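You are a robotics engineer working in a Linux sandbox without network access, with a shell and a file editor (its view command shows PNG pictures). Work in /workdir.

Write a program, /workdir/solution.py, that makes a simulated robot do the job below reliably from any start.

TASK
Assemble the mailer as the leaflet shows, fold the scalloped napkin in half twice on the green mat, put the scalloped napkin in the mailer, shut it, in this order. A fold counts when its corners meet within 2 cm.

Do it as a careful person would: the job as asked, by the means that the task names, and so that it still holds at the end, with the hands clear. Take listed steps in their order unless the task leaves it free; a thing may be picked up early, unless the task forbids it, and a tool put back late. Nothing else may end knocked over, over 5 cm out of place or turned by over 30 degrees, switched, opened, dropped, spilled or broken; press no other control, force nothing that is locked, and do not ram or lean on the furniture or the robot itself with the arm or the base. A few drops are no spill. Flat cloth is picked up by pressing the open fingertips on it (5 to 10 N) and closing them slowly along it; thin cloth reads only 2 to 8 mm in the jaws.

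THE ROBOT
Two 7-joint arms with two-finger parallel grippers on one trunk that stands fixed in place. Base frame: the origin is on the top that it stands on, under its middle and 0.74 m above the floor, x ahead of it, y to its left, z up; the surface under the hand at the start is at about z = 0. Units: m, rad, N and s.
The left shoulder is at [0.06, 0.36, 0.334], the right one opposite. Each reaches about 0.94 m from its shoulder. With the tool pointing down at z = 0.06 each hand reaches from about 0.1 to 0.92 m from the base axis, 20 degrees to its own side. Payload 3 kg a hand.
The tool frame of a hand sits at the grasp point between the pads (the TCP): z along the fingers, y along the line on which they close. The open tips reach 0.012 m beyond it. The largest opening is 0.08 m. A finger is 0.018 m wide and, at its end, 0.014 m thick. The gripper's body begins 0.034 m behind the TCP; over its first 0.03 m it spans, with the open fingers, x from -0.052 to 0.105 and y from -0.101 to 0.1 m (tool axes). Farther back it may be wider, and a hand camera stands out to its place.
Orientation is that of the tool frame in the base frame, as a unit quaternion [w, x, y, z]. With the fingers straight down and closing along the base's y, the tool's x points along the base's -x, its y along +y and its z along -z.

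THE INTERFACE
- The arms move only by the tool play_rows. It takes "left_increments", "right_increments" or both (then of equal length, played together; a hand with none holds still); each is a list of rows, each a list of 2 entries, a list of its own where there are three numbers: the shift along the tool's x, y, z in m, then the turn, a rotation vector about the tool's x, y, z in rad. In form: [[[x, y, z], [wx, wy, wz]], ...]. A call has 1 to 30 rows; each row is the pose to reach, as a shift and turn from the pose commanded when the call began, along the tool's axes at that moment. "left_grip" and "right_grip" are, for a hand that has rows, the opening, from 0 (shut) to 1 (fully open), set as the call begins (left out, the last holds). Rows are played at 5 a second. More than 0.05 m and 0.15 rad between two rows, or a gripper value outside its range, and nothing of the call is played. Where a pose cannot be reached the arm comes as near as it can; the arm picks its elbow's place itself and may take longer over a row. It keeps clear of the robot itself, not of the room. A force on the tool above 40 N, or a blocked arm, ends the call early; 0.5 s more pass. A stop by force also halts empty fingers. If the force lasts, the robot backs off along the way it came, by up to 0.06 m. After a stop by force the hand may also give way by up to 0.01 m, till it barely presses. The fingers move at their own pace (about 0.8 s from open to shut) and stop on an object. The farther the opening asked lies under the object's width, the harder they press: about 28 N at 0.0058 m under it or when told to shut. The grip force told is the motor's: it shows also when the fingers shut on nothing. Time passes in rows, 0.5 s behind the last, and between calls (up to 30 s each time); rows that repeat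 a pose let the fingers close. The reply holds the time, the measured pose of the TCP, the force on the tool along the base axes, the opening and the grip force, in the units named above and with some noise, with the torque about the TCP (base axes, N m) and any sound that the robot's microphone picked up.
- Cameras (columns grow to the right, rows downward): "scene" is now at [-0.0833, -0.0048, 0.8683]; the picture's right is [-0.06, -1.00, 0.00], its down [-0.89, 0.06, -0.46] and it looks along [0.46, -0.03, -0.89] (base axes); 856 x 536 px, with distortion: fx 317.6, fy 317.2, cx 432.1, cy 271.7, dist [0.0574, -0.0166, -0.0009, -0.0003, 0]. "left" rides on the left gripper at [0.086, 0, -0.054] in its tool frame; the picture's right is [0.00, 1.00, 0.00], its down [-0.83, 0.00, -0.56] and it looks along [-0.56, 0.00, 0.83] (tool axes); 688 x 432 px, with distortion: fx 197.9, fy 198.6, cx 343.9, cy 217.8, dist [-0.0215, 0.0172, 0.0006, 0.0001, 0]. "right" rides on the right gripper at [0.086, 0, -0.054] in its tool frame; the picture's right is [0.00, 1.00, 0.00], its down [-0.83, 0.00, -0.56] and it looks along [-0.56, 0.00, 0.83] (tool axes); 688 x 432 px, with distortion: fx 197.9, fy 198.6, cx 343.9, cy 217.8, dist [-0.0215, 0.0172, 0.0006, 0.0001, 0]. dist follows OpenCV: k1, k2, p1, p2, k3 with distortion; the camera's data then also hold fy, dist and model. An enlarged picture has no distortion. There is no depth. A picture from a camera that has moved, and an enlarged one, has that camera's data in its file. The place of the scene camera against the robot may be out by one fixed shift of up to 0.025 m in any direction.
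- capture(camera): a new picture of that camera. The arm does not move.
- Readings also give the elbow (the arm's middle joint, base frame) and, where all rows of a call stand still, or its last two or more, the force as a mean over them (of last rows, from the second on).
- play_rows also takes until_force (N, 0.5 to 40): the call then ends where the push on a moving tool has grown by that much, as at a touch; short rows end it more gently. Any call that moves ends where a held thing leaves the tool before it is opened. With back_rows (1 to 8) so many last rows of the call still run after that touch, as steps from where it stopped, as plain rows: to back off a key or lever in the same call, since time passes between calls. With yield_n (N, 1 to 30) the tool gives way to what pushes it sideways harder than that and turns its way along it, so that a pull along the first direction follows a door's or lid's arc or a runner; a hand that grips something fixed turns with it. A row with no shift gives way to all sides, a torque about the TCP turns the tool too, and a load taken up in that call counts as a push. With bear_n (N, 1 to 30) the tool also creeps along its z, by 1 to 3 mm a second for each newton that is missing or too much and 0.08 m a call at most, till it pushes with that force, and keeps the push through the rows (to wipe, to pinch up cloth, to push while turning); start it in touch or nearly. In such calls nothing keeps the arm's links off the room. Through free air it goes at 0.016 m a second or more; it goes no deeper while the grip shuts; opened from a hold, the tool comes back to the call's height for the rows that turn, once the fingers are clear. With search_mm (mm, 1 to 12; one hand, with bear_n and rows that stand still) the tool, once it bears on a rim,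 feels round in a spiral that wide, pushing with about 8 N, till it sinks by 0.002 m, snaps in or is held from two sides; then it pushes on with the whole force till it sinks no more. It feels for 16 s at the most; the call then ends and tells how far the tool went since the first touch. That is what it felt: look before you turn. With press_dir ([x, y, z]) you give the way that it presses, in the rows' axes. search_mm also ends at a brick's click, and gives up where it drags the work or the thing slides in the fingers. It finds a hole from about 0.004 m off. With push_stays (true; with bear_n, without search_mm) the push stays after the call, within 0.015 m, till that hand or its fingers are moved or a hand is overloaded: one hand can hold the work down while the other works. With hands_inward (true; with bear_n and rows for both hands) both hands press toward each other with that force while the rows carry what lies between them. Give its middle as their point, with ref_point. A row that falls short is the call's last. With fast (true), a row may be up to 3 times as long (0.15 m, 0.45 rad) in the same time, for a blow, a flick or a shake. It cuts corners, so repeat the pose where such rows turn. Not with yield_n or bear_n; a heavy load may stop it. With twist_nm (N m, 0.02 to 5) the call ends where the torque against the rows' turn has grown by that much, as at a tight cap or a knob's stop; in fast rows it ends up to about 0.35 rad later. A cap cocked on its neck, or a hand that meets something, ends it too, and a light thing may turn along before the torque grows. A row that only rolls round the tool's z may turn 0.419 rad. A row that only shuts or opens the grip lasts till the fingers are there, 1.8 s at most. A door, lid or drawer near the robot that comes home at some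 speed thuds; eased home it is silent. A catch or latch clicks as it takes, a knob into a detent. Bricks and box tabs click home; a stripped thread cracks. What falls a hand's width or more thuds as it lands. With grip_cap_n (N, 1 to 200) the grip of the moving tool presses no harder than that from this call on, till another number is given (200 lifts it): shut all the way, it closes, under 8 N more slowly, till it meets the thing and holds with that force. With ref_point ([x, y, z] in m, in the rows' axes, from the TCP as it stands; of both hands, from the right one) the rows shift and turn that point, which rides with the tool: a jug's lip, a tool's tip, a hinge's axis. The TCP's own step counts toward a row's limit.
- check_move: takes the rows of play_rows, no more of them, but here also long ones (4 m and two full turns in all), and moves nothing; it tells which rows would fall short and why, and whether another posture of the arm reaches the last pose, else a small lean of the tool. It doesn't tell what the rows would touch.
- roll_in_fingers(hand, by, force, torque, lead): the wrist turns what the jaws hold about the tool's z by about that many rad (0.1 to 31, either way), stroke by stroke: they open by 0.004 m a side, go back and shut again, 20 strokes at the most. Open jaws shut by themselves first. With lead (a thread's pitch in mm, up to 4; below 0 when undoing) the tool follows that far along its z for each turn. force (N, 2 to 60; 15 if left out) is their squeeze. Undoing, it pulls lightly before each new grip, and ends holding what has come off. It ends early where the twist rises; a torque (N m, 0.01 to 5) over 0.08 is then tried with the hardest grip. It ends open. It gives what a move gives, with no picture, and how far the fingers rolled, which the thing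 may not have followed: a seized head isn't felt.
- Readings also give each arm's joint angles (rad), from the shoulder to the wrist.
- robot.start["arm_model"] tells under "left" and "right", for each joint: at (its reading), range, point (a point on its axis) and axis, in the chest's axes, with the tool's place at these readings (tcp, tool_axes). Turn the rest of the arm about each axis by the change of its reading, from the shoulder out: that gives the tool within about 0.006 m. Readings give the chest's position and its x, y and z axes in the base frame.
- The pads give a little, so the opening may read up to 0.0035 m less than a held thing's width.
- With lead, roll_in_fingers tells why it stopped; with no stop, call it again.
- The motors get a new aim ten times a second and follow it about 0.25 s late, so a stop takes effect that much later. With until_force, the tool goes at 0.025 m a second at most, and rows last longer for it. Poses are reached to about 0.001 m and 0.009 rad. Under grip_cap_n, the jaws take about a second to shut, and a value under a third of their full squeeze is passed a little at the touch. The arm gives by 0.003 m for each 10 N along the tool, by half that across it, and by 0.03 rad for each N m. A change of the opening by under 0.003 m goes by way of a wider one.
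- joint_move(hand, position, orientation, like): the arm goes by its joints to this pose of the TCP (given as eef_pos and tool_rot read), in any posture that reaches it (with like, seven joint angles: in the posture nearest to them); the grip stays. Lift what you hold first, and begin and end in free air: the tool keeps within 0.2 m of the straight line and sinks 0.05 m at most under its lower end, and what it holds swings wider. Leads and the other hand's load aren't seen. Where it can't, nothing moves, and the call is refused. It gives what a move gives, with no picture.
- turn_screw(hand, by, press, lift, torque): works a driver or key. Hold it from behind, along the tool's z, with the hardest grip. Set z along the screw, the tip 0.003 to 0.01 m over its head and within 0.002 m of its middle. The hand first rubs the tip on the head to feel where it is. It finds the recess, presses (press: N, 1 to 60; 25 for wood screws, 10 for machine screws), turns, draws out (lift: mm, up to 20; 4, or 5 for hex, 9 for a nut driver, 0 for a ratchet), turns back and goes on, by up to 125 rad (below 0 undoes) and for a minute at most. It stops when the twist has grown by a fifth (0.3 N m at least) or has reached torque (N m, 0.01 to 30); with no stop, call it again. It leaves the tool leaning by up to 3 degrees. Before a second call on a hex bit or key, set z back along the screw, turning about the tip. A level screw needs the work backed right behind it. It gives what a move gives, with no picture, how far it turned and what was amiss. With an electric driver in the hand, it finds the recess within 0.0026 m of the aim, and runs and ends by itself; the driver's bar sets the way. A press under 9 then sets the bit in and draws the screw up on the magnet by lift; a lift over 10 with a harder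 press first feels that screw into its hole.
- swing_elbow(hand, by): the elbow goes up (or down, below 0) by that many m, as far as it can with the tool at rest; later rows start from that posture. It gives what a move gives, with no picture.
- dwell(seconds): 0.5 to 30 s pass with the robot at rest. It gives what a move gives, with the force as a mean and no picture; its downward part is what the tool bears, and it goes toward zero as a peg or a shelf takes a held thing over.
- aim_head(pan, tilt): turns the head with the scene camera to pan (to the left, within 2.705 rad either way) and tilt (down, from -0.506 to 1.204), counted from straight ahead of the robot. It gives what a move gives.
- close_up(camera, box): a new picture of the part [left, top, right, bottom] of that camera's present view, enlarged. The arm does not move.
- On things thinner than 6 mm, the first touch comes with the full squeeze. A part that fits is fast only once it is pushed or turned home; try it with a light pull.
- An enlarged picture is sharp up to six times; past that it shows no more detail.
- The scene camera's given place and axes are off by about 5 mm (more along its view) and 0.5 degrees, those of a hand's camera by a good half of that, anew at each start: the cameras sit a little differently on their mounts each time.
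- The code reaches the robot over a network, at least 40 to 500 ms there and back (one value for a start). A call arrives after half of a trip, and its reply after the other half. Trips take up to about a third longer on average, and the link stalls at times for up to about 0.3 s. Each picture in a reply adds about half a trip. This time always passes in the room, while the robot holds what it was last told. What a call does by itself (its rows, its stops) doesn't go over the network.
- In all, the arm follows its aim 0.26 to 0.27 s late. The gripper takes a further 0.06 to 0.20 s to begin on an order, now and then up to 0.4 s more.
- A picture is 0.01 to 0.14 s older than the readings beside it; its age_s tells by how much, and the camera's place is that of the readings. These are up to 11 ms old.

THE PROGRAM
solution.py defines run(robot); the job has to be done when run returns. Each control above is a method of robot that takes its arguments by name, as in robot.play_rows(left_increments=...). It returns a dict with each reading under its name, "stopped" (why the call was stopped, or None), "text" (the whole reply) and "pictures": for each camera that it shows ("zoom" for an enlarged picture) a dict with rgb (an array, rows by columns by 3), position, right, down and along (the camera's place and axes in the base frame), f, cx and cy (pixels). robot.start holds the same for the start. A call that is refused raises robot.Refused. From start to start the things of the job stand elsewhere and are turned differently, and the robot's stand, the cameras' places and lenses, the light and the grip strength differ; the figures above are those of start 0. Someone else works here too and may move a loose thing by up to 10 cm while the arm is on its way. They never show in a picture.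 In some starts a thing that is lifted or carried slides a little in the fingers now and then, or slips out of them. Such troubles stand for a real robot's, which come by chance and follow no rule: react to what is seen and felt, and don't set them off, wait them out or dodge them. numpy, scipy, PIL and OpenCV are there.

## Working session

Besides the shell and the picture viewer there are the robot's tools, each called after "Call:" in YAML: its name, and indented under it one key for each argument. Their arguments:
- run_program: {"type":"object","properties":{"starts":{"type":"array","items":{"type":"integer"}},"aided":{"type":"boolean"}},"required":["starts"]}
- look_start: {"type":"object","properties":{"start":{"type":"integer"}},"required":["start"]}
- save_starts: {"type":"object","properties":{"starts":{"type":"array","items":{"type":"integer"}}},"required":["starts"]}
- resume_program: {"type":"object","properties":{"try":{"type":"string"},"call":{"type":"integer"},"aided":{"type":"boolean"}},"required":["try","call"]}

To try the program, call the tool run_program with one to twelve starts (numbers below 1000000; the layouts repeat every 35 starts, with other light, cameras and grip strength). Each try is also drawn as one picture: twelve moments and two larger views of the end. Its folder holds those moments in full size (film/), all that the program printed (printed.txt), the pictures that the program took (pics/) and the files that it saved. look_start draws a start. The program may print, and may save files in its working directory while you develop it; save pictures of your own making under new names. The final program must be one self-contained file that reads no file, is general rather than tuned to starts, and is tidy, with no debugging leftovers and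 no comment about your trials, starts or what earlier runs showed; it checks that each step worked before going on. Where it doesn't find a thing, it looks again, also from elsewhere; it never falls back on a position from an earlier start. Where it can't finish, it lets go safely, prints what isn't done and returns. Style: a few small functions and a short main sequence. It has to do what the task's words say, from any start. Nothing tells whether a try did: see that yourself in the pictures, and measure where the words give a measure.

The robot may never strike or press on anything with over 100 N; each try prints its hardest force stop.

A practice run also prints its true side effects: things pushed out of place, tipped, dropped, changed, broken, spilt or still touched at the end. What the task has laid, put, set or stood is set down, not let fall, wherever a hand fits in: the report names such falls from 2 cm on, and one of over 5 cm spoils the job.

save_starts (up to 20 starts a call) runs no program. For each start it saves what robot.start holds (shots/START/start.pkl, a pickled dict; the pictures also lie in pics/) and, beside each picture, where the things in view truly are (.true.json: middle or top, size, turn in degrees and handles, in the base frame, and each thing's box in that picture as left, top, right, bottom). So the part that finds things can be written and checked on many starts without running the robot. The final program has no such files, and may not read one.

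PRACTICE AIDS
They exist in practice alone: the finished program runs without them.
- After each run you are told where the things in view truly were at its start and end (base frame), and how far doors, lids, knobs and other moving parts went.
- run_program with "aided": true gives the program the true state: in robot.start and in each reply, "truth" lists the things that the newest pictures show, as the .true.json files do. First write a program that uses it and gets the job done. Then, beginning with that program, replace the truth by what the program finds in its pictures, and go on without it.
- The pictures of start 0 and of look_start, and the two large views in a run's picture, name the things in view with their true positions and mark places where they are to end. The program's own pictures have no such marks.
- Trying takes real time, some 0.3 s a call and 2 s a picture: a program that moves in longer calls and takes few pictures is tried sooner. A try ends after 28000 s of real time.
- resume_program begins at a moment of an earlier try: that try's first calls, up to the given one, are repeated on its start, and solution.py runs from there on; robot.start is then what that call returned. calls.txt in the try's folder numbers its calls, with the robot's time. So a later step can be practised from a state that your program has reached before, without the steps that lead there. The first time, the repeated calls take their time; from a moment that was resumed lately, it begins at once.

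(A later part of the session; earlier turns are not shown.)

Call:
run_program:
  starts: [0,1,2,3,4,5,9,12,14,20,21,25]
  aided: true

```text
start 0: the program ran to its end; ended at 94 s after 45 calls; force stops 0; side effects: none; picture: runs/058_start0/film.png
truly, at the start (base frame, m): mailer middle [0.413, -0.335, 0.002], turned 133.0 degrees; scalloped napkin middle [0.366, 0.079, 0.003], its own corners [[0.237, 0.201, 0.004], [0.243, -0.044, 0.004], [0.49, -0.039, 0.004], [0.484, 0.205, 0.004]], 100% lying open; green mat top [0.37, 0.08, 0.003], turned -90.0 degrees; mailer inside top [0.41, -0.338, 0.003], turned 133.0 degrees; mailer leaflet middle [0.647, 0.063, 0.133], turned -90.0 degrees; mailer left outer wall middle [0.497, -0.425, 0.002], turned to 0.0 degrees (shut 90.0, open 0.0); mailer front wall middle [0.494, -0.26, 0.002], turned to 0.0 degrees (shut 90.0, open 0.0); mailer back wall middle [0.332, -0.41, 0.002], turned to -0.0 degrees (shut 90.0, open 0.0); mailer left wall top middle [0.515, -0.445, 0.002], turned to 0.0 degrees (shut 90.0, open 0.0); mailer right outer wall middle [0.33, -0.245, 0.002], turned to 0.0 degrees (shut 90.0, open 0.0); mailer left inner wall middle [0.534, -0.464, 0.002], turned to 0.0 degrees (shut 90.0, open 0.0); mailer left front ear middle [0.584, -0.358, 0.002], turned to -0.0 degrees (shut 90.0, open 0.0); mailer left back ear middle [0.425, -0.507, 0.002], turned to 0.0 degrees (shut 90.0, open 0.0); mailer right wall top middle [0.311, -0.225, 0.002], turned to 0.0 degrees (shut 90.0, open 0.0); mailer right front ear middle [0.402, -0.163, 0.002], turned to -0.0 degrees (shut 90.0, open 0.0); mailer right back ear middle [0.242, -0.312, 0.002], turned to 0.0 degrees (shut 90.0, open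 0.0)
truly, at the end (base frame, m): mailer middle [0.413, -0.335, 0.002], turned 133.0 degrees; scalloped napkin middle [0.401, 0.057, 0.009], its own corners [[0.474, 0.106, 0.004], [0.448, -0.01, 0.004], [0.469, -0.008, 0.005], [0.415, 0.028, 0.005]], 29% lying open; green mat top [0.37, 0.08, 0.003], turned -90.0 degrees; mailer inside top [0.41, -0.338, 0.003], turned 133.0 degrees; mailer right front ear middle [0.402, -0.163, 0.002], turned to -0.0 degrees (shut 90.0, open 0.0); mailer front wall middle [0.494, -0.26, 0.002], turned to 0.0 degrees (shut 90.0, open 0.0); round seal middle [0.437, 0.375, 0.05], turned -90.0 degrees; mailer right outer wall middle [0.33, -0.245, 0.002], turned to 0.0 degrees (shut 90.0, open 0.0); mailer right wall top middle [0.311, -0.225, 0.002], turned to 0.0 degrees (shut 90.0, open 0.0); mailer right inner wall middle [0.293, -0.206, 0.002], turned to 0.0 degrees (shut 90.0, open 0.0); seal block middle [0.465, 0.375, 0.025], turned -90.0 degrees; teal hemmed napkin middle [0.294, 0.386, 0.002], its own corners [[0.229, 0.443, 0.001], [0.228, 0.438, 0.002], [0.233, 0.439, 0.003], [0.234, 0.441, 0.003]], 27% lying open; mailer right back ear middle [0.242, -0.312, 0.002], turned to 0.0 degrees (shut 90.0, open 0.0); mailer back wall middle [0.332, -0.41, 0.002], turned to -0.0 degrees (shut 90.0, open 0.0); mailer left front ear middle [0.584, -0.358, 0.002], turned to -0.0 degrees (shut 90.0, open 0.0); purple hemmed napkin middle [0.454, 0.531, 0.002], its own corners [[0.391, 0.591, 0.001], [0.39, 0.585, 0.002], [0.395, 0.586, 0.003], [0.396, 0.588, 0.003]], 27% lying open
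truly, parts that move: mailer left outer wall turns from 90 (shut) to 0 (open) degrees: 0 at the start, 0 to 0 on the way, 0 at the end; mailer front wall turns from 90 (shut) to 0 (open) degrees: 0 at the start, 0 to 0 on the way, 0 at the end; mailer back wall turns from 90 (shut) to 0 (open) degrees: -0 at the start, -0 to -0 on the way, -0 at the end; mailer left wall top turns from 90 (shut) to 0 (open) degrees: 0 at the start, 0 to 0 on the way, 0 at the end; mailer right outer wall turns from 90 (shut) to 0 (open) degrees: 0 at the start, 0 to 0 on the way, 0 at the end; mailer left inner wall turns from 90 (shut) to 0 (open) degrees: 0 at the start, 0 to 0 on the way, 0 at the end; mailer left front ear turns from 90 (shut) to 0 (open) degrees: -0 at the start, -0 to -0 on the way, -0 at the end; mailer left back ear turns from 90 (shut) to 0 (open) degrees: 0 at the start, 0 to 0 on the way, 0 at the end
variant (30, 2, 3, 20)
#2 5s jm l dq 0.09 
     route spare left -0.002 [0.362  0.1607 0.0382]
#5 11s jm r dq 0.03 
l0.5/0.2 w34.8 | l3.0/-1.0 w2.0 | r0.5/0.3 w34.7 | r3.0/0.1 w1.6 | 
#16 35s jm l dq 0.00 
#18 40s jm r dq 0.02 
fold1 [[67, 129, 4], [78, -116, 4], [86, -130, 4], [99, 114, 4]] 0.54 0.023 span 260
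#21 44s jm r dq 0.00 
r0.5/0.9 w29.9 | r3.0/-0.6 w0.2 | r0.5/-0.6 w30.0 | r3.0/0.1 w1.2 | 
#31 64s jm r dq 0.01 
fold2 [[96, 13, 5], [77, -110, 4], [93, -115, 4], [47, -66, 5]] 0.31 0.026 span 128
#35 69s jm r dq 0.01 
r2.0/0.9 w49.5 | r3.0/0.1 w3.4 | 
#43 93s jm r dq 0.01 
laid [[104, 26, 4], [78, -90, 4], [99, -88, 5], [45, -52, 5]] 0.29 0.032 span 119

start 1: the program crashed; ended at 70 s after 39 calls; force stops 1, the hardest at 40 N; side effects: none; picture: runs/058_start1/film.png
truly, at the start (base frame, m): mailer middle [0.314, -0.428, 0.002], turned 114.0 degrees; scalloped napkin middle [0.366, 0.029, 0.003], its own corners [[0.238, 0.151, 0.004], [0.244, -0.094, 0.004], [0.49, -0.089, 0.004], [0.484, 0.155, 0.004]], 100% lying open; green mat top [0.37, 0.03, 0.003], turned -90.0 degrees; mailer inside top [0.31, -0.429, 0.003], turned 114.0 degrees; mailer leaflet middle [0.628, 0.073, 0.133], turned -91.0 degrees; mailer front wall middle [0.415, -0.384, 0.002], turned to 0.0 degrees (shut 90.0, open 0.0); mailer right outer wall middle [0.265, -0.316, 0.002], turned to 0.0 degrees (shut 90.0, open 0.0); mailer right front ear middle [0.361, -0.261, 0.002], turned to -0.0 degrees (shut 90.0, open 0.0); mailer left outer wall middle [0.363, -0.54, 0.002], turned to 0.0 degrees (shut 90.0, open 0.0); mailer right wall top middle [0.254, -0.29, 0.002], turned to 0.0 degrees (shut 90.0, open 0.0); mailer left front ear middle [0.468, -0.507, 0.002], turned to -0.0 degrees (shut 90.0, open 0.0); mailer back wall middle [0.213, -0.472, 0.002], turned to -0.0 degrees (shut 90.0, open 0.0); mailer left wall top middle [0.374, -0.565, 0.002], turned to 0.0 degrees (shut 90.0, open 0.0); mailer right inner wall middle [0.243, -0.266, 0.002],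 turned to 0.0 degrees (shut 90.0, open 0.0); mailer left inner wall middle [0.385, -0.59, 0.002], turned to 0.0 degrees (shut 90.0, open 0.0); mailer right back ear middle [0.16, -0.349, 0.002], turned to 0.0 degrees (shut 90.0, open 0.0)
truly, at the end (base frame, m): mailer middle [0.314, -0.428, 0.002], turned 114.0 degrees; scalloped napkin middle [0.405, 0.035, 0.005], its own corners [[0.46, 0.16, 0.004], [0.467, -0.085, 0.004], [0.472, -0.082, 0.005], [0.455, 0.162, 0.005]], 49% lying open; green mat top [0.37, 0.03, 0.003], turned -90.0 degrees; mailer inside top [0.31, -0.429, 0.003], turned 114.0 degrees; mailer right front ear middle [0.361, -0.261, 0.002], turned to -0.0 degrees (shut 90.0, open 0.0); round seal middle [0.437, 0.325, 0.05], turned -90.0 degrees; mailer front wall middle [0.415, -0.384, 0.002], turned to 0.0 degrees (shut 90.0, open 0.0); seal block middle [0.465, 0.325, 0.025], turned -90.0 degrees; mailer right outer wall middle [0.265, -0.316, 0.002], turned to 0.0 degrees (shut 90.0, open 0.0); mailer right wall top middle [0.254, -0.29, 0.002], turned to 0.0 degrees (shut 90.0, open 0.0); teal hemmed napkin middle [0.294, 0.336, 0.002], its own corners [[0.229, 0.393, 0.001], [0.228, 0.388, 0.002], [0.233, 0.389, 0.003], [0.234, 0.391, 0.003]], 27% lying open; mailer right inner wall middle [0.243, -0.266, 0.002], turned to 0.0 degrees (shut 90.0, open 0.0); purple hemmed napkin middle [0.454, 0.481, 0.002], its own corners [[0.391, 0.541, 0.001], [0.39, 0.535, 0.002], [0.395, 0.536, 0.003], [0.396, 0.538, 0.003]], 27% lying open; green hemmed napkin middle [0.289, 0.496, 0.002], its own corners [[0.231, 0.56, 0.001], [0.229, 0.554, 0.002], [0.234, 0.555, 0.003], [0.235, 0.557, 0.003]], 27% lying open; mailer left front ear middle [0.468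, -0.507, 0.002], turned to -0.0 degrees (shut 90.0, open 0.0); mailer right back ear middle [0.16, -0.349, 0.002], turned to 0.0 degrees (shut 90.0, open 0.0)
truly, parts that move: mailer front wall turns from 90 (shut) to 0 (open) degrees: 0 at the start, 0 to 0 on the way, 0 at the end; mailer right outer wall turns from 90 (shut) to 0 (open) degrees: 0 at the start, 0 to 0 on the way, 0 at the end; mailer right front ear turns from 90 (shut) to 0 (open) degrees: -0 at the start, -0 to -0 on the way, -0 at the end; mailer left outer wall turns from 90 (shut) to 0 (open) degrees: 0 at the start, 0 to 0 on the way, 0 at the end; mailer right wall top turns from 90 (shut) to 0 (open) degrees: 0 at the start, 0 to 0 on the way, 0 at the end; mailer left front ear turns from 90 (shut) to 0 (open) degrees: -0 at the start, -0 to -0 on the way, -0 at the end; mailer back wall turns from 90 (shut) to 0 (open) degrees: -0 at the start, -0 to -0 on the way, -0 at the end; mailer left wall top turns from 90 (shut) to 0 (open) degrees: 0 at the start, 0 to 0 on the way, 0 at the end
variant (30, 2, 6, 20)
#2 6s jm l dq 0.02 
#5 11s jm r dq 0.02 
     route spare right 0.013 [ 0.3655 -0.0492  0.0382]
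l0.5/-0.5 w34.8 | l3.0/-0.9 w1.6 | r0.5/0.7 w35.2 | r3.0/-0.5 w1.6 | 
#18 38s jm l dq 0.01 
#20 42s jm r dq 0.01 
fold1 [[91, 127, 4], [97, -117, 4], [101, -116, 5], [87, 129, 5]] 0.5 0.02 span 246
#23 46s jm r dq 0.00 
r0.5/-0.1 w29.7 | r3.0/-0.1 w0.1 | r0.5/0.1 w30.2 | r3.0/0.3 w0.0 | r0.5/2.8 w29.9 | r3.0/0.4 w0.0 | 
#35 67s jm r dq 0.01 
fold2 [[90, 130, 4], [97, -115, 4], [102, -112, 5], [85, 132, 5]] 0.49 0.021 span 247
Traceback (most recent call last):
  File "solution.py", line 965, in g
    try: f(robot)
         ~^^^^^^^
  File "solution.py", line 1018, in run
    pinch(r,P,.05,.002)
    ~~~~~^^^^^^^^^^^^^^
  File "solution.py", line 970, in pinch
    for hand,pose in spots.items(): travel(rig,hand,shift(z=.02)@pose,opening)
                                    ~~~~~~^^^^^^^^^^^^^^^^^^^^^^^^^^^^^^^^^^^^
  File "solution.py", line 959, in travel
    _travel(rig,hand,goal,grip)
    ~~~~~~~^^^^^^^^^^^^^^^^^^^^
  File "solution.py", line 425, in travel
    rig.swing_to(hand, pose, q)
    ~~~~~~~~~~~~^^^^^^^^^^^^^^^
  File "solution.py", line 169, in swing_to
    stopped = self.call('joint_move', hand=hand, position=pose[:3, 3].tolist(), orientation=turn.tolist(),
              ~~~~~~~~~^^^^^^^^^^^^^^^^^^^^^^^^^^^^^^^^^^^^^^^^^^^^^^^^^^^^^^^^^^^^^^^^^^^^^^^^^^^^^^^^^^^
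  File "solution.py", line 883, in call
    s.n+=1; r=Rig.call(s,name,**k); s.note(r)
              ~~~~~~~~^^^^^^^^^^^^
  File "solution.py", line 100, in call
    reply = getattr(self.robot, control)(**arguments)
Refused: it found no way there; nothing moved

start 2: the program ran to its end; ended at 93 s after 44 calls; force stops 1, the hardest at 40 N; side effects: none; picture: runs/058_start2/film.png
truly, at the start (base frame, m): mailer middle [0.329, -0.228, 0.002], turned 70.0 degrees; scalloped napkin middle [0.366, 0.179, 0.003], its own corners [[0.238, 0.3, 0.004], [0.243, 0.056, 0.004], [0.49, 0.06, 0.004], [0.484, 0.305, 0.004]], 100% lying open; green mat top [0.37, 0.18, 0.003], turned -90.0 degrees; mailer inside top [0.325, -0.227, 0.003], turned 70.0 degrees; mailer leaflet middle [0.628, 0.223, 0.133], turned -88.0 degrees; mailer front wall middle [0.433, -0.266, 0.002], turned to 0.0 degrees (shut 90.0, open 0.0); mailer left front ear middle [0.385, -0.391, 0.002], turned to -0.0 degrees (shut 90.0, open 0.0); mailer right front ear middle [0.478, -0.14, 0.002], turned to -0.0 degrees (shut 90.0, open 0.0); mailer left outer wall middle [0.287, -0.343, 0.002], turned to 0.0 degrees (shut 90.0, open 0.0); mailer right outer wall middle [0.371, -0.113, 0.002], turned to 0.0 degrees (shut 90.0, open 0.0); mailer left wall top middle [0.277, -0.369, 0.002], turned to 0.0 degrees (shut 90.0, open 0.0); mailer right wall top middle [0.381, -0.087, 0.002], turned to 0.0 degrees (shut 90.0, open 0.0); mailer left inner wall middle [0.268, -0.394, 0.002], turned to 0.0 degrees (shut 90.0, open 0.0); round seal middle [0.437, 0.475, 0.05], turned -90.0 degrees; mailer right inner wall middle [0.39, -0.062, 0.002], turned to 0.0 degrees (shut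 90.0, open 0.0); seal block middle [0.465, 0.475, 0.025], turned -90.0 degrees
truly, at the end (base frame, m): mailer middle [0.329, -0.228, 0.002], turned 70.0 degrees; scalloped napkin middle [0.4, 0.143, 0.008], its own corners [[0.492, 0.154, 0.004], [0.45, 0.084, 0.004], [0.463, 0.084, 0.004], [0.443, 0.064, 0.004]], 30% lying open; green mat top [0.37, 0.18, 0.003], turned -90.0 degrees; mailer inside top [0.325, -0.227, 0.003], turned 70.0 degrees; mailer right outer wall middle [0.371, -0.113, 0.002], turned to 0.0 degrees (shut 90.0, open 0.0); mailer right wall top middle [0.381, -0.087, 0.002], turned to 0.0 degrees (shut 90.0, open 0.0); mailer right front ear middle [0.478, -0.14, 0.002], turned to -0.0 degrees (shut 90.0, open 0.0); mailer right inner wall middle [0.39, -0.062, 0.002], turned to 0.0 degrees (shut 90.0, open 0.0); round seal middle [0.437, 0.475, 0.05], turned -90.0 degrees; mailer front wall middle [0.433, -0.266, 0.002], turned to 0.0 degrees (shut 90.0, open 0.0); seal block middle [0.465, 0.475, 0.025], turned -90.0 degrees; mailer right back ear middle [0.273, -0.065, 0.002], turned to 0.0 degrees (shut 90.0, open 0.0); teal hemmed napkin middle [0.295, 0.485, 0.002], its own corners [[0.229, 0.543, 0.001], [0.228, 0.538, 0.002], [0.233, 0.538, 0.003], [0.234, 0.541, 0.003]], 27% lying open; mailer back wall middle [0.225, -0.19, 0.002], turned to -0.0 degrees (shut 90.0, open 0.0); purple hemmed napkin middle [0.455, 0.63, 0.002], its own corners [[0.391, 0.691, 0.001], [0.39, 0.685, 0.002], [0.395, 0.686, 0.003], [0.396, 0.688, 0.003]], 27% lying open; green hemmed napkin middle [0.29, 0.646, 0.002], its own corners [[0.231, 0.71, 0.001], [0.229, 0.704, 0.002], [0.234, 0.705, 0.003], [0.235, 0.707, 0.003]], 27% lying open
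truly, parts that move: mailer front wall turns from 90 (shut) to 0 (open) degrees: 0 at the start, 0 to 0 on the way, 0 at the end; mailer left front ear turns from 90 (shut) to 0 (open) degrees: -0 at the start, -0 to -0 on the way, -0 at the end; mailer right front ear turns from 90 (shut) to 0 (open) degrees: -0 at the start, -0 to -0 on the way, -0 at the end; mailer left outer wall turns from 90 (shut) to 0 (open) degrees: 0 at the start, 0 to 0 on the way, 0 at the end; mailer right outer wall turns from 90 (shut) to 0 (open) degrees: 0 at the start, 0 to 0 on the way, 0 at the end; mailer left wall top turns from 90 (shut) to 0 (open) degrees: 0 at the start, 0 to 0 on the way, 0 at the end; mailer right wall top turns from 90 (shut) to 0 (open) degrees: 0 at the start, 0 to 0 on the way, 0 at the end; mailer left inner wall turns from 90 (shut) to 0 (open) degrees: 0 at the start, 0 to 0 on the way, 0 at the end
variant (24, 4, 4, 0)
#2 6s jm l dq 0.01 
#5 12s jm r dq 0.04 
l0.5/-0.7 w34.7 | STOP  row 5 ( l3.0/0.1 w1.8 | r0.5/-0.6 w35.6 | r3.0/1.1 w2.0 | 
#16 38s jm l dq 0.01 
#18 42s jm r dq 0.01 
fold1 [[82, 125, 4], [80, -120, 4], [83, -131, 5], [102, 113, 4]] 0.53 0.02 span 256
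#22 48s jm r dq 0.02 
r0.5/1.1 w24.0 | r3.0/4.2 w1.7 | 
#30 65s jm r dq 0.05 
fold2 [[108, -21, 10], [80, -118, 4], [91, -121, 4], [69, -149, 4]] 0.31 0.038 span 134
#34 71s jm r dq 0.00 
r2.0/0.0 w49.6 | r3.0/0.0 w3.0 | 
#42 91s jm r dq 0.01 
laid [[122, -26, 4], [80, -96, 4], [93, -96, 4], [73, -116, 4]] 0.3 0.028 span 102

start 3: the program ran to its end; ended at 90 s after 47 calls; force stops 2, the hardest at 40 N; side effects: none; picture: runs/058_start3/film.png
truly, at the start (base frame, m): mailer middle [0.299, -0.195, 0.002], turned 82.0 degrees; scalloped napkin middle [0.366, 0.179, 0.003], its own corners [[0.238, 0.3, 0.004], [0.243, 0.056, 0.004], [0.49, 0.06, 0.004], [0.484, 0.305, 0.004]], 100% lying open; green mat top [0.37, 0.18, 0.003], turned -90.0 degrees; mailer inside top [0.295, -0.194, 0.003], turned 82.0 degrees; mailer leaflet middle [0.642, 0.195, 0.133], turned -91.0 degrees; mailer front wall middle [0.408, -0.211, 0.002], turned to 0.0 degrees (shut 90.0, open 0.0); mailer left front ear middle [0.388, -0.343, 0.002], turned to -0.0 degrees (shut 90.0, open 0.0); round seal middle [0.437, 0.475, 0.05], turned -90.0 degrees; mailer right front ear middle [0.427, -0.078, 0.002], turned to -0.0 degrees (shut 90.0, open 0.0); mailer left outer wall middle [0.282, -0.316, 0.002], turned to 0.0 degrees (shut 90.0, open 0.0); seal block middle [0.465, 0.475, 0.025], turned -90.0 degrees; mailer left wall top middle [0.278, -0.343, 0.002], turned to 0.0 degrees (shut 90.0, open 0.0); mailer left inner wall middle [0.274, -0.37, 0.002], turned to 0.0 degrees (shut 90.0, open 0.0); mailer right outer wall middle [0.317, -0.074, 0.002], turned to 0.0 degrees (shut 90.0, open 0.0); mailer right wall top middle [0.321, -0.046, 0.002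], turned to 0.0 degrees (shut 90.0, open 0.0); mailer right inner wall middle [0.325, -0.02, 0.002], turned to 0.0 degrees (shut 90.0, open 0.0)
truly, at the end (base frame, m): mailer middle [0.299, -0.195, 0.002], turned 82.0 degrees; scalloped napkin middle [0.413, 0.137, 0.009], its own corners [[0.473, 0.201, 0.004], [0.463, 0.067, 0.004], [0.466, 0.055, 0.005], [0.433, 0.122, 0.005]], 33% lying open; green mat top [0.37, 0.18, 0.003], turned -90.0 degrees; mailer inside top [0.295, -0.194, 0.003], turned 82.0 degrees; mailer right front ear middle [0.427, -0.078, 0.002], turned to -0.0 degrees (shut 90.0, open 0.0); round seal middle [0.437, 0.475, 0.05], turned -90.0 degrees; mailer front wall middle [0.408, -0.211, 0.002], turned to 0.0 degrees (shut 90.0, open 0.0); mailer right outer wall middle [0.317, -0.074, 0.002], turned to 0.0 degrees (shut 90.0, open 0.0); mailer right wall top middle [0.321, -0.046, 0.002], turned to 0.0 degrees (shut 90.0, open 0.0); mailer right inner wall middle [0.325, -0.02, 0.002], turned to 0.0 degrees (shut 90.0, open 0.0); seal block middle [0.465, 0.475, 0.025], turned -90.0 degrees; teal hemmed napkin middle [0.295, 0.485, 0.002], its own corners [[0.229, 0.543, 0.001], [0.228, 0.538, 0.002], [0.233, 0.538, 0.003], [0.234, 0.541, 0.003]], 27% lying open; purple hemmed napkin middle [0.455, 0.63, 0.002], its own corners [[0.391, 0.691, 0.001], [0.39, 0.685, 0.002], [0.395, 0.686, 0.003], [0.396, 0.688, 0.003]], 27% lying open; green hemmed napkin middle [0.29, 0.646, 0.002], its own corners [[0.231, 0.71, 0.001], [0.229, 0.704, 0.002], [0.234, 0.705, 0.003], [0.235, 0.707, 0.003]], 27% lying open; mailer right back ear middle [0.21, -0.047, 0.002], turned to 0.0 degrees (shut 90.0, open 0.0); mailer left front ear middle [0.388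, -0.343, 0.002], turned to -0.0 degrees (shut 90.0, open 0.0)
truly, parts that move: mailer front wall turns from 90 (shut) to 0 (open) degrees: 0 at the start, 0 to 0 on the way, 0 at the end; mailer left front ear turns from 90 (shut) to 0 (open) degrees: -0 at the start, -0 to -0 on the way, -0 at the end; mailer right front ear turns from 90 (shut) to 0 (open) degrees: -0 at the start, -0 to -0 on the way, -0 at the end; mailer left outer wall turns from 90 (shut) to 0 (open) degrees: 0 at the start, 0 to 0 on the way, 0 at the end; mailer left wall top turns from 90 (shut) to 0 (open) degrees: 0 at the start, 0 to 0 on the way, 0 at the end; mailer left inner wall turns from 90 (shut) to 0 (open) degrees: 0 at the start, 0 to 0 on the way, 0 at the end; mailer right outer wall turns from 90 (shut) to 0 (open) degrees: 0 at the start, 0 to 0 on the way, 0 at the end; mailer right wall top turns from 90 (shut) to 0 (open) degrees: 0 at the start, 0 to 0 on the way, 0 at the end
variant (20, 8, 0, 0)
#2 6s jm l dq 0.03 
#5 11s jm r dq 0.04 
l0.5/0.9 w35.0 | l3.0/0.5 w0.0 | l0.5/10.3 w34.8 | STOP  row 4 ( l3.0/-0.8 w1.0 | r0.5/-1.4 w34.6 | r3.0/-0.2 w2.0 | 
#18 38s jm l dq 0.01 
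#20 42s jm r dq 0.01 
fold1 [[80, 131, 4], [93, -113, 4], [92, -129, 4], [110, 114, 4]] 0.54 0.019 span 260
#24 48s jm r dq 0.01 
r0.5/0.4 w19.7 | r3.0/2.4 w2.9 | 
#32 63s jm r dq 0.02 
fold2 [[103, 21, 4], [93, -113, 4], [96, -125, 5], [63, -58, 5]] 0.33 0.026 span 146
#36 68s jm r dq 0.02 
r2.0/-0.3 w50.3 | STOP  row 3 ( r3.0/0.0 w3.8 | 
#45 89s jm r dq 0.04 
laid [[103, 21, 4], [93, -113, 4], [96, -125, 5], [63, -58, 5]] 0.33 0.026 span 146

start 4: the program crashed; ended at 71 s after 37 calls; force stops 0; side effects: none; picture: runs/058_start4/film.png
truly, at the start (base frame, m): mailer middle [0.274, -0.28, 0.002], turned -156.0 degrees; scalloped napkin middle [0.316, 0.129, 0.003], its own corners [[0.187, 0.251, 0.004], [0.193, 0.006, 0.004], [0.44, 0.011, 0.004], [0.434, 0.255, 0.004]], 100% lying open; green mat top [0.32, 0.13, 0.003], turned -90.0 degrees; mailer inside top [0.275, -0.283, 0.003], turned -156.0 degrees; mailer leaflet middle [0.594, 0.118, 0.133], turned -89.0 degrees; mailer left lid wing middle [0.46, -0.443, 0.002], turned to 0.0 degrees (shut 90.0, open 0.0); mailer left back ear middle [0.44, -0.325, 0.002], turned to 0.0 degrees (shut 90.0, open 0.0); mailer left inner wall middle [0.435, -0.208, 0.002], turned to 0.0 degrees (shut 90.0, open 0.0); mailer left wall top middle [0.411, -0.219, 0.002], turned to 0.0 degrees (shut 90.0, open 0.0); mailer lid middle [0.362, -0.48, 0.002], turned to 0.0 degrees (shut 90.0, open 0.0); mailer left outer wall middle [0.386, -0.23, 0.002], turned to 0.0 degrees (shut 90.0, open 0.0); mailer back wall middle [0.318, -0.381, 0.002], turned to -0.0 degrees (shut 90.0, open 0.0); mailer tuck flap middle [0.405, -0.577, 0.002], turned to 0.0 degrees (shut 90.0, open 0.0); mailer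 left front ear middle [0.352, -0.125, 0.002], turned to -0.0 degrees (shut 90.0, open 0.0); mailer right lid wing middle [0.269, -0.528, 0.002], turned to 0.0 degrees (shut 90.0, open 0.0)
truly, at the end (base frame, m): mailer middle [0.274, -0.28, 0.002], turned -156.0 degrees; scalloped napkin middle [0.354, 0.136, 0.005], its own corners [[0.399, 0.26, 0.004], [0.404, 0.015, 0.004], [0.43, 0.021, 0.004], [0.416, 0.265, 0.004]], 54% lying open; green mat top [0.32, 0.13, 0.003], turned -90.0 degrees; mailer inside top [0.275, -0.283, 0.003], turned -156.0 degrees; mailer left inner wall middle [0.435, -0.208, 0.002], turned to 0.0 degrees (shut 90.0, open 0.0); round seal middle [0.387, 0.425, 0.05], turned -90.0 degrees; mailer left wall top middle [0.411, -0.219, 0.002], turned to 0.0 degrees (shut 90.0, open 0.0); mailer left outer wall middle [0.386, -0.23, 0.002], turned to 0.0 degrees (shut 90.0, open 0.0); mailer left front ear middle [0.352, -0.125, 0.002], turned to -0.0 degrees (shut 90.0, open 0.0); seal block middle [0.415, 0.425, 0.025], turned -90.0 degrees; mailer left back ear middle [0.44, -0.325, 0.002], turned to 0.0 degrees (shut 90.0, open 0.0); mailer front wall middle [0.229, -0.179, 0.002], turned to 0.0 degrees (shut 90.0, open 0.0); teal hemmed napkin middle [0.244, 0.436, 0.002], its own corners [[0.179, 0.493, 0.001], [0.178, 0.488, 0.002], [0.183, 0.489, 0.003], [0.184, 0.491, 0.003]], 27% lying open; purple hemmed napkin middle [0.404, 0.581, 0.002], its own corners [[0.341, 0.641, 0.001], [0.34, 0.635, 0.002], [0.345, 0.636, 0.003], [0.345, 0.638, 0.003]], 27% lying open; mailer back wall middle [0.318, -0.381, 0.002], turned to -0.0 degrees (shut 90.0, open 0.0); green hemmed napkin middle [0.239, 0.596, 0.002], its own corners [[0.181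, 0.66, 0.001], [0.179, 0.654, 0.002], [0.184, 0.655, 0.003], [0.185, 0.657, 0.003]], 27% lying open
truly, parts that move: mailer left lid wing turns from 90 (shut) to 0 (open) degrees: 0 at the start, 0 to 0 on the way, 0 at the end; mailer left back ear turns from 90 (shut) to 0 (open) degrees: 0 at the start, 0 to 0 on the way, 0 at the end; mailer left inner wall turns from 90 (shut) to 0 (open) degrees: 0 at the start, 0 to 0 on the way, 0 at the end; mailer left wall top turns from 90 (shut) to 0 (open) degrees: 0 at the start, 0 to 0 on the way, 0 at the end; mailer lid turns from 90 (shut) to 0 (open) degrees: 0 at the start, 0 to 0 on the way, 0 at the end; mailer left outer wall turns from 90 (shut) to 0 (open) degrees: 0 at the start, 0 to 0 on the way, 0 at the end; mailer back wall turns from 90 (shut) to 0 (open) degrees: -0 at the start, -0 to -0 on the way, -0 at the end; mailer tuck flap turns from 90 (shut) to 0 (open) degrees: 0 at the start, 0 to 0 on the way, 0 at the end
variant (36, 2, 3, 30)
#2 6s jm l dq 0.32 
#5 10s jm r dq 0.02 
l0.5/0.0 w35.1 | l3.0/-0.4 w2.3 | r0.5/0.1 w34.7 | r3.0/0.2 w1.8 | 
#16 38s jm l dq 0.01 
#18 42s jm r dq 0.00 
fold1 [[79, 127, 4], [84, -118, 4], [106, -118, 4], [98, 127, 4]] 0.54 0.021 span 246
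#21 46s jm r dq 0.00 
r0.5/-0.5 w35.8 | r3.0/0.0 w0.1 | r0.5/-0.5 w36.2 | r3.0/0.6 w0.0 | r0.5/1.0 w35.9 | r3.0/0.1 w0.1 | 
#33 68s jm r dq 0.01 
fold2 [[79, 130, 4], [84, -115, 4], [110, -109, 4], [96, 135, 4]] 0.54 0.02 span 250
Traceback (most recent call last):
  File "solution.py", line 965, in g
    try: f(robot)
         ~^^^^^^^
  File "solution.py", line 1018, in run
    pinch(r,P,.05,.002)
    ~~~~~^^^^^^^^^^^^^^
  File "solution.py", line 970, in pinch
    for hand,pose in spots.items(): travel(rig,hand,shift(z=.02)@pose,opening)
                                    ~~~~~~^^^^^^^^^^^^^^^^^^^^^^^^^^^^^^^^^^^^
  File "solution.py", line 959, in travel
    _travel(rig,hand,goal,grip)
    ~~~~~~~^^^^^^^^^^^^^^^^^^^^
  File "solution.py", line 425, in travel
    rig.swing_to(hand, pose, q)
    ~~~~~~~~~~~~^^^^^^^^^^^^^^^
  File "solution.py", line 169, in swing_to
    stopped = self.call('joint_move', hand=hand, position=pose[:3, 3].tolist(), orientation=turn.tolist(),
              ~~~~~~~~~^^^^^^^^^^^^^^^^^^^^^^^^^^^^^^^^^^^^^^^^^^^^^^^^^^^^^^^^^^^^^^^^^^^^^^^^^^^^^^^^^^^
  File "solution.py", line 883, in call
    s.n+=1; r=Rig.call(s,name,**k); s.note(r)
              ~~~~~~~~^^^^^^^^^^^^
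  File "solution.py", line 100, in call
    reply = getattr(self.robot, control)(**arguments)
Refused: it found no way there; nothing moved

start 5: the program ran to its end; ended at 84 s after 42 calls; force stops 0; side effects: none; picture: runs/058_start5/film.png
truly, at the start (base frame, m): mailer middle [0.286, -0.244, 0.002], turned -179.0 degrees; scalloped napkin middle [0.366, 0.129, 0.003], its own corners [[0.238, 0.25, 0.004], [0.243, 0.006, 0.004], [0.49, 0.01, 0.004], [0.484, 0.255, 0.004]], 100% lying open; green mat top [0.37, 0.13, 0.003], turned -90.0 degrees; mailer inside top [0.286, -0.248, 0.003], turned -179.0 degrees; mailer leaflet middle [0.64, 0.131, 0.133], turned -88.0 degrees; mailer left back ear middle [0.422, -0.35, 0.002], turned to 0.0 degrees (shut 90.0, open 0.0); mailer left lid wing middle [0.396, -0.466, 0.002], turned to 0.0 degrees (shut 90.0, open 0.0); mailer left inner wall middle [0.463, -0.24, 0.002], turned to 0.0 degrees (shut 90.0, open 0.0); mailer left wall top middle [0.436, -0.24, 0.002], turned to 0.0 degrees (shut 90.0, open 0.0); mailer left outer wall middle [0.409, -0.241, 0.002], turned to 0.0 degrees (shut 90.0, open 0.0); mailer back wall middle [0.289, -0.355, 0.002], turned to -0.0 degrees (shut 90.0, open 0.0); round seal middle [0.437, 0.425, 0.05], turned -90.0 degrees; mailer lid middle [0.291, -0.463, 0.002], turned to 0.0 degrees (shut 90.0, open 0.0); seal block middle [0.465, 0.425, 0.025], turned -90.0 degrees; mailer left front ear middle [0.417, -0.132, 0.002], turned to -0.0 degrees (shut 90.0, open 0.0); mailer tuck flap middle [0.293, -0.569, 0.002], turned to 0.0 degrees (shut 90.0, open 0.0)
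truly, at the end (base frame, m): mailer middle [0.286, -0.244, 0.002], turned -179.0 degrees; scalloped napkin middle [0.394, 0.09, 0.01], its own corners [[0.445, 0.036, 0.014], [0.449, 0.047, 0.004], [0.443, 0.019, 0.004], [0.454, 0.03, 0.004]], 27% lying open; green mat top [0.37, 0.13, 0.003], turned -90.0 degrees; mailer inside top [0.286, -0.248, 0.003], turned -179.0 degrees; mailer left front ear middle [0.417, -0.132, 0.002], turned to -0.0 degrees (shut 90.0, open 0.0); mailer left outer wall middle [0.409, -0.241, 0.002], turned to 0.0 degrees (shut 90.0, open 0.0); mailer left wall top middle [0.436, -0.24, 0.002], turned to 0.0 degrees (shut 90.0, open 0.0); mailer left inner wall middle [0.463, -0.24, 0.002], turned to 0.0 degrees (shut 90.0, open 0.0); round seal middle [0.437, 0.425, 0.05], turned -90.0 degrees; mailer front wall middle [0.284, -0.134, 0.002], turned to 0.0 degrees (shut 90.0, open 0.0); seal block middle [0.465, 0.425, 0.025], turned -90.0 degrees; teal hemmed napkin middle [0.295, 0.435, 0.002], its own corners [[0.229, 0.493, 0.001], [0.228, 0.488, 0.002], [0.233, 0.488, 0.003], [0.234, 0.491, 0.003]], 27% lying open; mailer left back ear middle [0.422, -0.35, 0.002], turned to 0.0 degrees (shut 90.0, open 0.0); purple hemmed napkin middle [0.455, 0.58, 0.002], its own corners [[0.391, 0.641, 0.001], [0.39, 0.635, 0.002], [0.395, 0.636, 0.003], [0.396, 0.638, 0.003]], 27% lying open; green hemmed napkin middle [0.29, 0.596, 0.002], its own corners [[0.231, 0.66, 0.001], [0.229, 0.654, 0.002], [0.234, 0.655, 0.003], [0.235, 0.657, 0.003]], 27% lying open; mailer back wall middle [0.289, -0.355, 0.002], turned to -0.0 degrees (shut 90.0, open 0.0)
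truly, parts that move: mailer left back ear turns from 90 (shut) to 0 (open) degrees: 0 at the start, 0 to 0 on the way, 0 at the end; mailer left lid wing turns from 90 (shut) to 0 (open) degrees: 0 at the start, 0 to 0 on the way, 0 at the end; mailer left inner wall turns from 90 (shut) to 0 (open) degrees: 0 at the start, 0 to 0 on the way, 0 at the end; mailer left wall top turns from 90 (shut) to 0 (open) degrees: 0 at the start, 0 to 0 on the way, 0 at the end; mailer left outer wall turns from 90 (shut) to 0 (open) degrees: 0 at the start, 0 to 0 on the way, 0 at the end; mailer back wall turns from 90 (shut) to 0 (open) degrees: -0 at the start, -0 to -0 on the way, -0 at the end; mailer lid turns from 90 (shut) to 0 (open) degrees: 0 at the start, 0 to 0 on the way, 0 at the end; mailer left front ear turns from 90 (shut) to 0 (open) degrees: -0 at the start, -0 to -0 on the way, -0 at the end
variant (30, 5, 3, 30)
#2 5s jm l dq 0.00 
#5 10s jm r dq 0.05 
l0.5/0.0 w34.7 | l3.0/-0.8 w1.7 | r0.5/-0.2 w35.1 | r3.0/0.9 w1.6 | 
#15 34s jm l dq 0.02 
#17 38s jm r dq 0.00 
fold1 [[82, 127, 4], [82, -118, 4], [72, -133, 4], [101, 110, 4]] 0.53 0.018 span 260
#20 42s jm r dq 0.01 
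r0.5/0.1 w29.7 | r3.0/-0.3 w2.1 | 
#28 59s jm r dq 0.00 
fold2 [[63, -126, 21], [83, -112, 4], [74, -126, 4], [85, -124, 6]] 0.27 0.021 span 30
#32 64s jm r dq 0.01 
r2.0/0.7 w50.0 | r3.0/0.4 w2.3 | 
#40 83s jm r dq 0.02 
laid [[75, -94, 14], [79, -83, 4], [73, -111, 4], [84, -100, 4]] 0.27 0.028 span 29

start 9: the program ran to its end; ended at 93 s after 46 calls; force stops 0; side effects: none; picture: runs/058_start9/film.png
truly, at the start (base frame, m): mailer middle [0.337, -0.364, 0.002], turned 120.0 degrees; scalloped napkin middle [0.316, 0.129, 0.003], its own corners [[0.187, 0.251, 0.004], [0.193, 0.006, 0.004], [0.44, 0.011, 0.004], [0.434, 0.255, 0.004]], 100% lying open; green mat top [0.32, 0.13, 0.003], turned -90.0 degrees; mailer inside top [0.333, -0.366, 0.003], turned 120.0 degrees; mailer leaflet middle [0.588, 0.126, 0.133], turned -91.0 degrees; mailer left inner wall middle [0.424, -0.518, 0.002], turned to 0.0 degrees (shut 90.0, open 0.0); mailer left wall top middle [0.411, -0.495, 0.002], turned to 0.0 degrees (shut 90.0, open 0.0); mailer left outer wall middle [0.397, -0.471, 0.002], turned to 0.0 degrees (shut 90.0, open 0.0); mailer left front ear middle [0.498, -0.427, 0.002], turned to -0.0 degrees (shut 90.0, open 0.0); mailer left back ear middle [0.308, -0.534, 0.002], turned to 0.0 degrees (shut 90.0, open 0.0); mailer front wall middle [0.433, -0.31, 0.002], turned to 0.0 degrees (shut 90.0, open 0.0); mailer back wall middle [0.24, -0.419, 0.002], turned to -0.0 degrees (shut 90.0, open 0.0); mailer right outer wall middle [0.276, -0.258, 0.002], turned to 0.0 degrees (shut 90.0, open 0.0); mailer lid middle [0.146, -0.472, 0.002], turned to 0.0 degrees (shut 90.0, open 0.0); mailer right front ear middle [0.366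, -0.194, 0.002], turned to -0.0 degrees (shut 90.0, open 0.0); mailer right wall top middle [0.263, -0.234, 0.002], turned to 0.0 degrees (shut 90.0, open 0.0)
truly, at the end (base frame, m): mailer middle [0.337, -0.364, 0.002], turned 120.0 degrees; scalloped napkin middle [0.358, 0.12, 0.009], its own corners [[0.439, 0.187, 0.004], [0.389, 0.04, 0.004], [0.43, 0.057, 0.004], [0.404, 0.05, 0.016]], 32% lying open; green mat top [0.32, 0.13, 0.003], turned -90.0 degrees; mailer inside top [0.333, -0.366, 0.003], turned 120.0 degrees; round seal middle [0.387, 0.425, 0.05], turned -90.0 degrees; mailer right front ear middle [0.366, -0.194, 0.002], turned to -0.0 degrees (shut 90.0, open 0.0); seal block middle [0.415, 0.425, 0.025], turned -90.0 degrees; mailer front wall middle [0.433, -0.31, 0.002], turned to 0.0 degrees (shut 90.0, open 0.0); mailer right outer wall middle [0.276, -0.258, 0.002], turned to 0.0 degrees (shut 90.0, open 0.0); mailer right wall top middle [0.263, -0.234, 0.002], turned to 0.0 degrees (shut 90.0, open 0.0); mailer right inner wall middle [0.25, -0.21, 0.002], turned to 0.0 degrees (shut 90.0, open 0.0); teal hemmed napkin middle [0.244, 0.436, 0.002], its own corners [[0.179, 0.493, 0.001], [0.178, 0.488, 0.002], [0.183, 0.489, 0.003], [0.184, 0.491, 0.003]], 27% lying open; purple hemmed napkin middle [0.404, 0.581, 0.002], its own corners [[0.341, 0.641, 0.001], [0.34, 0.635, 0.002], [0.345, 0.636, 0.003], [0.345, 0.638, 0.003]], 27% lying open; green hemmed napkin middle [0.239, 0.596, 0.002], its own corners [[0.181, 0.66, 0.001], [0.179, 0.654, 0.002], [0.184, 0.655, 0.003], [0.185, 0.657, 0.003]], 27% lying open; mailer left front ear middle [0.498, -0.427, 0.002], turned to -0.0 degrees (shut 90.0, open 0.0); mailer right back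 ear middle [0.176, -0.302, 0.002], turned to 0.0 degrees (shut 90.0, open 0.0)
truly, parts that move: mailer left inner wall turns from 90 (shut) to 0 (open) degrees: 0 at the start, 0 to 0 on the way, 0 at the end; mailer left wall top turns from 90 (shut) to 0 (open) degrees: 0 at the start, 0 to 0 on the way, 0 at the end; mailer left outer wall turns from 90 (shut) to 0 (open) degrees: 0 at the start, 0 to 0 on the way, 0 at the end; mailer left front ear turns from 90 (shut) to 0 (open) degrees: -0 at the start, -0 to -0 on the way, -0 at the end; mailer left back ear turns from 90 (shut) to 0 (open) degrees: 0 at the start, 0 to 0 on the way, 0 at the end; mailer front wall turns from 90 (shut) to 0 (open) degrees: 0 at the start, 0 to 0 on the way, 0 at the end; mailer back wall turns from 90 (shut) to 0 (open) degrees: -0 at the start, -0 to -0 on the way, -0 at the end; mailer right outer wall turns from 90 (shut) to 0 (open) degrees: 0 at the start, 0 to 0 on the way, 0 at the end
variant (50, 7, 0, 30)
#2 6s jm l dq 0.08 
#5 12s jm r dq 0.06 
l0.5/0.1 w34.9 | l3.0/0.3 w1.8 | r0.5/-0.1 w34.7 | r3.0/0.8 w0.0 | r0.5/-0.5 w34.9 | r3.0/-0.4 w1.6 | 
#18 42s jm l dq 0.02 
     route spare left 0.010 [0.36   0.46   0.2624]
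#20 46s jm r dq 0.00 
fold1 [[71, 131, 4], [84, -114, 4], [106, -110, 4], [84, 134, 4]] 0.53 0.023 span 248
#24 50s jm r dq 0.01 
r0.5/0.4 w49.9 | r3.0/-0.2 w2.3 | 
#32 66s jm r dq 0.01 
fold2 [[115, 37, 5], [81, -98, 4], [115, -84, 4], [92, -102, 18]] 0.33 0.035 span 141
#36 70s jm r dq 0.01 
r2.0/0.4 w49.9 | r3.0/-0.5 w3.7 | 
#44 92s jm r dq 0.01 
laid [[119, 57, 4], [69, -90, 4], [110, -73, 4], [84, -80, 16]] 0.32 0.031 span 155

start 12: the program ran to its end; ended at 95 s after 43 calls; force stops 0; side effects: none; picture: runs/058_start12/film.png
truly, at the start (base frame, m): mailer middle [0.408, -0.252, 0.002], turned 174.0 degrees; scalloped napkin middle [0.366, 0.179, 0.003], its own corners [[0.237, 0.301, 0.004], [0.243, 0.056, 0.004], [0.49, 0.061, 0.004], [0.484, 0.305, 0.004]], 100% lying open; green mat top [0.37, 0.18, 0.003], turned -90.0 degrees; mailer inside top [0.408, -0.256, 0.003], turned 174.0 degrees; mailer leaflet middle [0.639, 0.206, 0.133], turned -88.0 degrees; mailer left outer wall middle [0.53, -0.265, 0.002], turned to 0.0 degrees (shut 90.0, open 0.0); mailer back wall middle [0.396, -0.362, 0.002], turned to -0.0 degrees (shut 90.0, open 0.0); mailer left wall top middle [0.557, -0.269, 0.002], turned to 0.0 degrees (shut 90.0, open 0.0); mailer front wall middle [0.421, -0.142, 0.002], turned to 0.0 degrees (shut 90.0, open 0.0); mailer left back ear middle [0.529, -0.375, 0.002], turned to 0.0 degrees (shut 90.0, open 0.0); mailer left inner wall middle [0.584, -0.271, 0.002], turned to 0.0 degrees (shut 90.0, open 0.0); mailer left front ear middle [0.553, -0.158, 0.002], turned to -0.0 degrees (shut 90.0, open 0.0); mailer right outer wall middle [0.287, -0.238, 0.002], turned to 0.0 degrees (shut 90.0, open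 0.0); mailer right wall top middle [0.259, -0.235, 0.002], turned to 0.0 degrees (shut 90.0, open 0.0); mailer right back ear middle [0.263, -0.346, 0.002], turned to 0.0 degrees (shut 90.0, open 0.0); mailer right front ear middle [0.287, -0.128, 0.002], turned to -0.0 degrees (shut 90.0, open 0.0)
truly, at the end (base frame, m): mailer middle [0.408, -0.252, 0.002], turned 174.0 degrees; scalloped napkin middle [0.393, 0.157, 0.01], its own corners [[0.496, 0.195, 0.004], [0.355, 0.082, 0.007], [0.467, 0.094, 0.004], [0.449, 0.097, 0.016]], 32% lying open; green mat top [0.37, 0.18, 0.003], turned -90.0 degrees; mailer inside top [0.408, -0.256, 0.003], turned 174.0 degrees; mailer front wall middle [0.421, -0.142, 0.002], turned to 0.0 degrees (shut 90.0, open 0.0); round seal middle [0.437, 0.475, 0.05], turned -90.0 degrees; mailer right front ear middle [0.287, -0.128, 0.002], turned to -0.0 degrees (shut 90.0, open 0.0); mailer left front ear middle [0.553, -0.158, 0.002], turned to -0.0 degrees (shut 90.0, open 0.0); seal block middle [0.465, 0.475, 0.025], turned -90.0 degrees; teal hemmed napkin middle [0.294, 0.486, 0.002], its own corners [[0.229, 0.543, 0.001], [0.228, 0.538, 0.002], [0.233, 0.539, 0.003], [0.234, 0.541, 0.003]], 27% lying open; mailer right outer wall middle [0.287, -0.238, 0.002], turned to 0.0 degrees (shut 90.0, open 0.0); mailer left outer wall middle [0.53, -0.265, 0.002], turned to 0.0 degrees (shut 90.0, open 0.0); mailer right wall top middle [0.259, -0.235, 0.002], turned to 0.0 degrees (shut 90.0, open 0.0); mailer left wall top middle [0.557, -0.269, 0.002], turned to 0.0 degrees (shut 90.0, open 0.0); purple hemmed napkin middle [0.454, 0.631, 0.002], its own corners [[0.391, 0.691, 0.001], [0.39, 0.685, 0.002], [0.395, 0.686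, 0.003], [0.395, 0.688, 0.003]], 27% lying open; mailer right inner wall middle [0.233, -0.232, 0.002], turned to 0.0 degrees (shut 90.0, open 0.0)
truly, parts that move: mailer left outer wall turns from 90 (shut) to 0 (open) degrees: 0 at the start, 0 to 0 on the way, 0 at the end; mailer back wall turns from 90 (shut) to 0 (open) degrees: -0 at the start, -0 to -0 on the way, -0 at the end; mailer left wall top turns from 90 (shut) to 0 (open) degrees: 0 at the start, 0 to 0 on the way, 0 at the end; mailer front wall turns from 90 (shut) to 0 (open) degrees: 0 at the start, 0 to 0 on the way, 0 at the end; mailer left back ear turns from 90 (shut) to 0 (open) degrees: 0 at the start, 0 to 0 on the way, 0 at the end; mailer left inner wall turns from 90 (shut) to 0 (open) degrees: 0 at the start, 0 to 0 on the way, 0 at the end; mailer left front ear turns from 90 (shut) to 0 (open) degrees: -0 at the start, -0 to -0 on the way, -0 at the end; mailer right outer wall turns from 90 (shut) to 0 (open) degrees: 0 at the start, 0 to 0 on the way, 0 at the end
variant (40, 7, 2, 0)
#2 6s jm l dq 0.02 
#5 12s jm r dq 0.05 
l0.5/0.4 w34.6 | l3.0/0.2 w1.8 | r0.5/-0.1 w34.9 | r3.0/0.3 w1.5 | 
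#15 37s jm l dq 0.01 
#17 42s jm r dq 0.01 
fold1 [[77, 127, 4], [82, -118, 4], [102, -112, 4], [85, 132, 4]] 0.53 0.02 span 250
#21 48s jm r dq 0.01 
r0.5/1.0 w39.7 | r3.0/0.0 w1.9 | 
#29 66s jm r dq 0.06 
fold2 [[121, 31, 5], [80, -109, 4], [104, -98, 4], [88, -101, 22]] 0.34 0.028 span 146
#33 72s jm r dq 0.00 
r2.0/-0.1 w49.7 | r3.0/1.4 w2.8 | 
#41 93s jm r dq 0.01 
laid [[126, 15, 4], [-15, -98, 7], [97, -86, 4], [79, -83, 16]] 0.32 0.031 span 181

start 14: the program ran to its end; ended at 84 s after 43 calls; force stops 0; side effects: none; picture: runs/058_start14/film.png
truly, at the start (base frame, m): mailer middle [0.297, -0.25, 0.002], turned -110.0 degrees; scalloped napkin middle [0.366, 0.179, 0.003], its own corners [[0.238, 0.3, 0.004], [0.243, 0.056, 0.004], [0.49, 0.06, 0.004], [0.484, 0.305, 0.004]], 100% lying open; green mat top [0.37, 0.18, 0.003], turned -90.0 degrees; mailer inside top [0.3, -0.251, 0.003], turned -110.0 degrees; mailer leaflet middle [0.642, 0.253, 0.133], turned -90.0 degrees; mailer left lid wing middle [0.544, -0.23, 0.002], turned to 0.0 degrees (shut 90.0, open 0.0); mailer tuck flap middle [0.601, -0.363, 0.002], turned to 0.0 degrees (shut 90.0, open 0.0); mailer lid middle [0.502, -0.326, 0.002], turned to 0.0 degrees (shut 90.0, open 0.0); mailer left back ear middle [0.446, -0.162, 0.002], turned to 0.0 degrees (shut 90.0, open 0.0); mailer back wall middle [0.4, -0.288, 0.002], turned to -0.0 degrees (shut 90.0, open 0.0); mailer right lid wing middle [0.471, -0.426, 0.002], turned to 0.0 degrees (shut 90.0, open 0.0); round seal middle [0.437, 0.475, 0.05], turned -90.0 degrees; seal block middle [0.465, 0.475, 0.025], turned -90.0 degrees; mailer right back ear middle [0.353, -0.414, 0.002], turned to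 0.0 degrees (shut 90.0, open 0.0); mailer left outer wall middle [0.339, -0.135, 0.002], turned to 0.0 degrees (shut 90.0, open 0.0); mailer left wall top middle [0.349, -0.11, 0.002], turned to 0.0 degrees (shut 90.0, open 0.0)
truly, at the end (base frame, m): mailer middle [0.297, -0.25, 0.002], turned -110.0 degrees; scalloped napkin middle [0.401, 0.151, 0.011], its own corners [[0.501, 0.185, 0.004], [0.402, 0.103, 0.004], [0.469, 0.076, 0.004], [0.453, 0.095, 0.005]], 30% lying open; green mat top [0.37, 0.18, 0.003], turned -90.0 degrees; mailer inside top [0.3, -0.251, 0.003], turned -110.0 degrees; mailer left back ear middle [0.446, -0.162, 0.002], turned to 0.0 degrees (shut 90.0, open 0.0); mailer left inner wall middle [0.358, -0.084, 0.002], turned to 0.0 degrees (shut 90.0, open 0.0); mailer left wall top middle [0.349, -0.11, 0.002], turned to 0.0 degrees (shut 90.0, open 0.0); mailer left outer wall middle [0.339, -0.135, 0.002], turned to 0.0 degrees (shut 90.0, open 0.0); round seal middle [0.437, 0.475, 0.05], turned -90.0 degrees; seal block middle [0.465, 0.475, 0.025], turned -90.0 degrees; mailer left lid wing middle [0.544, -0.23, 0.002], turned to 0.0 degrees (shut 90.0, open 0.0); teal hemmed napkin middle [0.295, 0.485, 0.002], its own corners [[0.229, 0.543, 0.001], [0.228, 0.538, 0.002], [0.233, 0.538, 0.003], [0.234, 0.541, 0.003]], 27% lying open; mailer back wall middle [0.4, -0.288, 0.002], turned to -0.0 degrees (shut 90.0, open 0.0); mailer left front ear middle [0.24, -0.087, 0.002], turned to -0.0 degrees (shut 90.0, open 0.0); purple hemmed napkin middle [0.455, 0.63, 0.002], its own corners [[0.391, 0.691, 0.001], [0.39, 0.685, 0.002], [0.395, 0.686, 0.003], [0.396, 0.688, 0.003]], 27% lying open; green hemmed napkin middle [0.29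, 0.646, 0.002], its own corners [[0.231, 0.71, 0.001], [0.229, 0.704, 0.002], [0.234, 0.705, 0.003], [0.235, 0.707, 0.003]], 27% lying open
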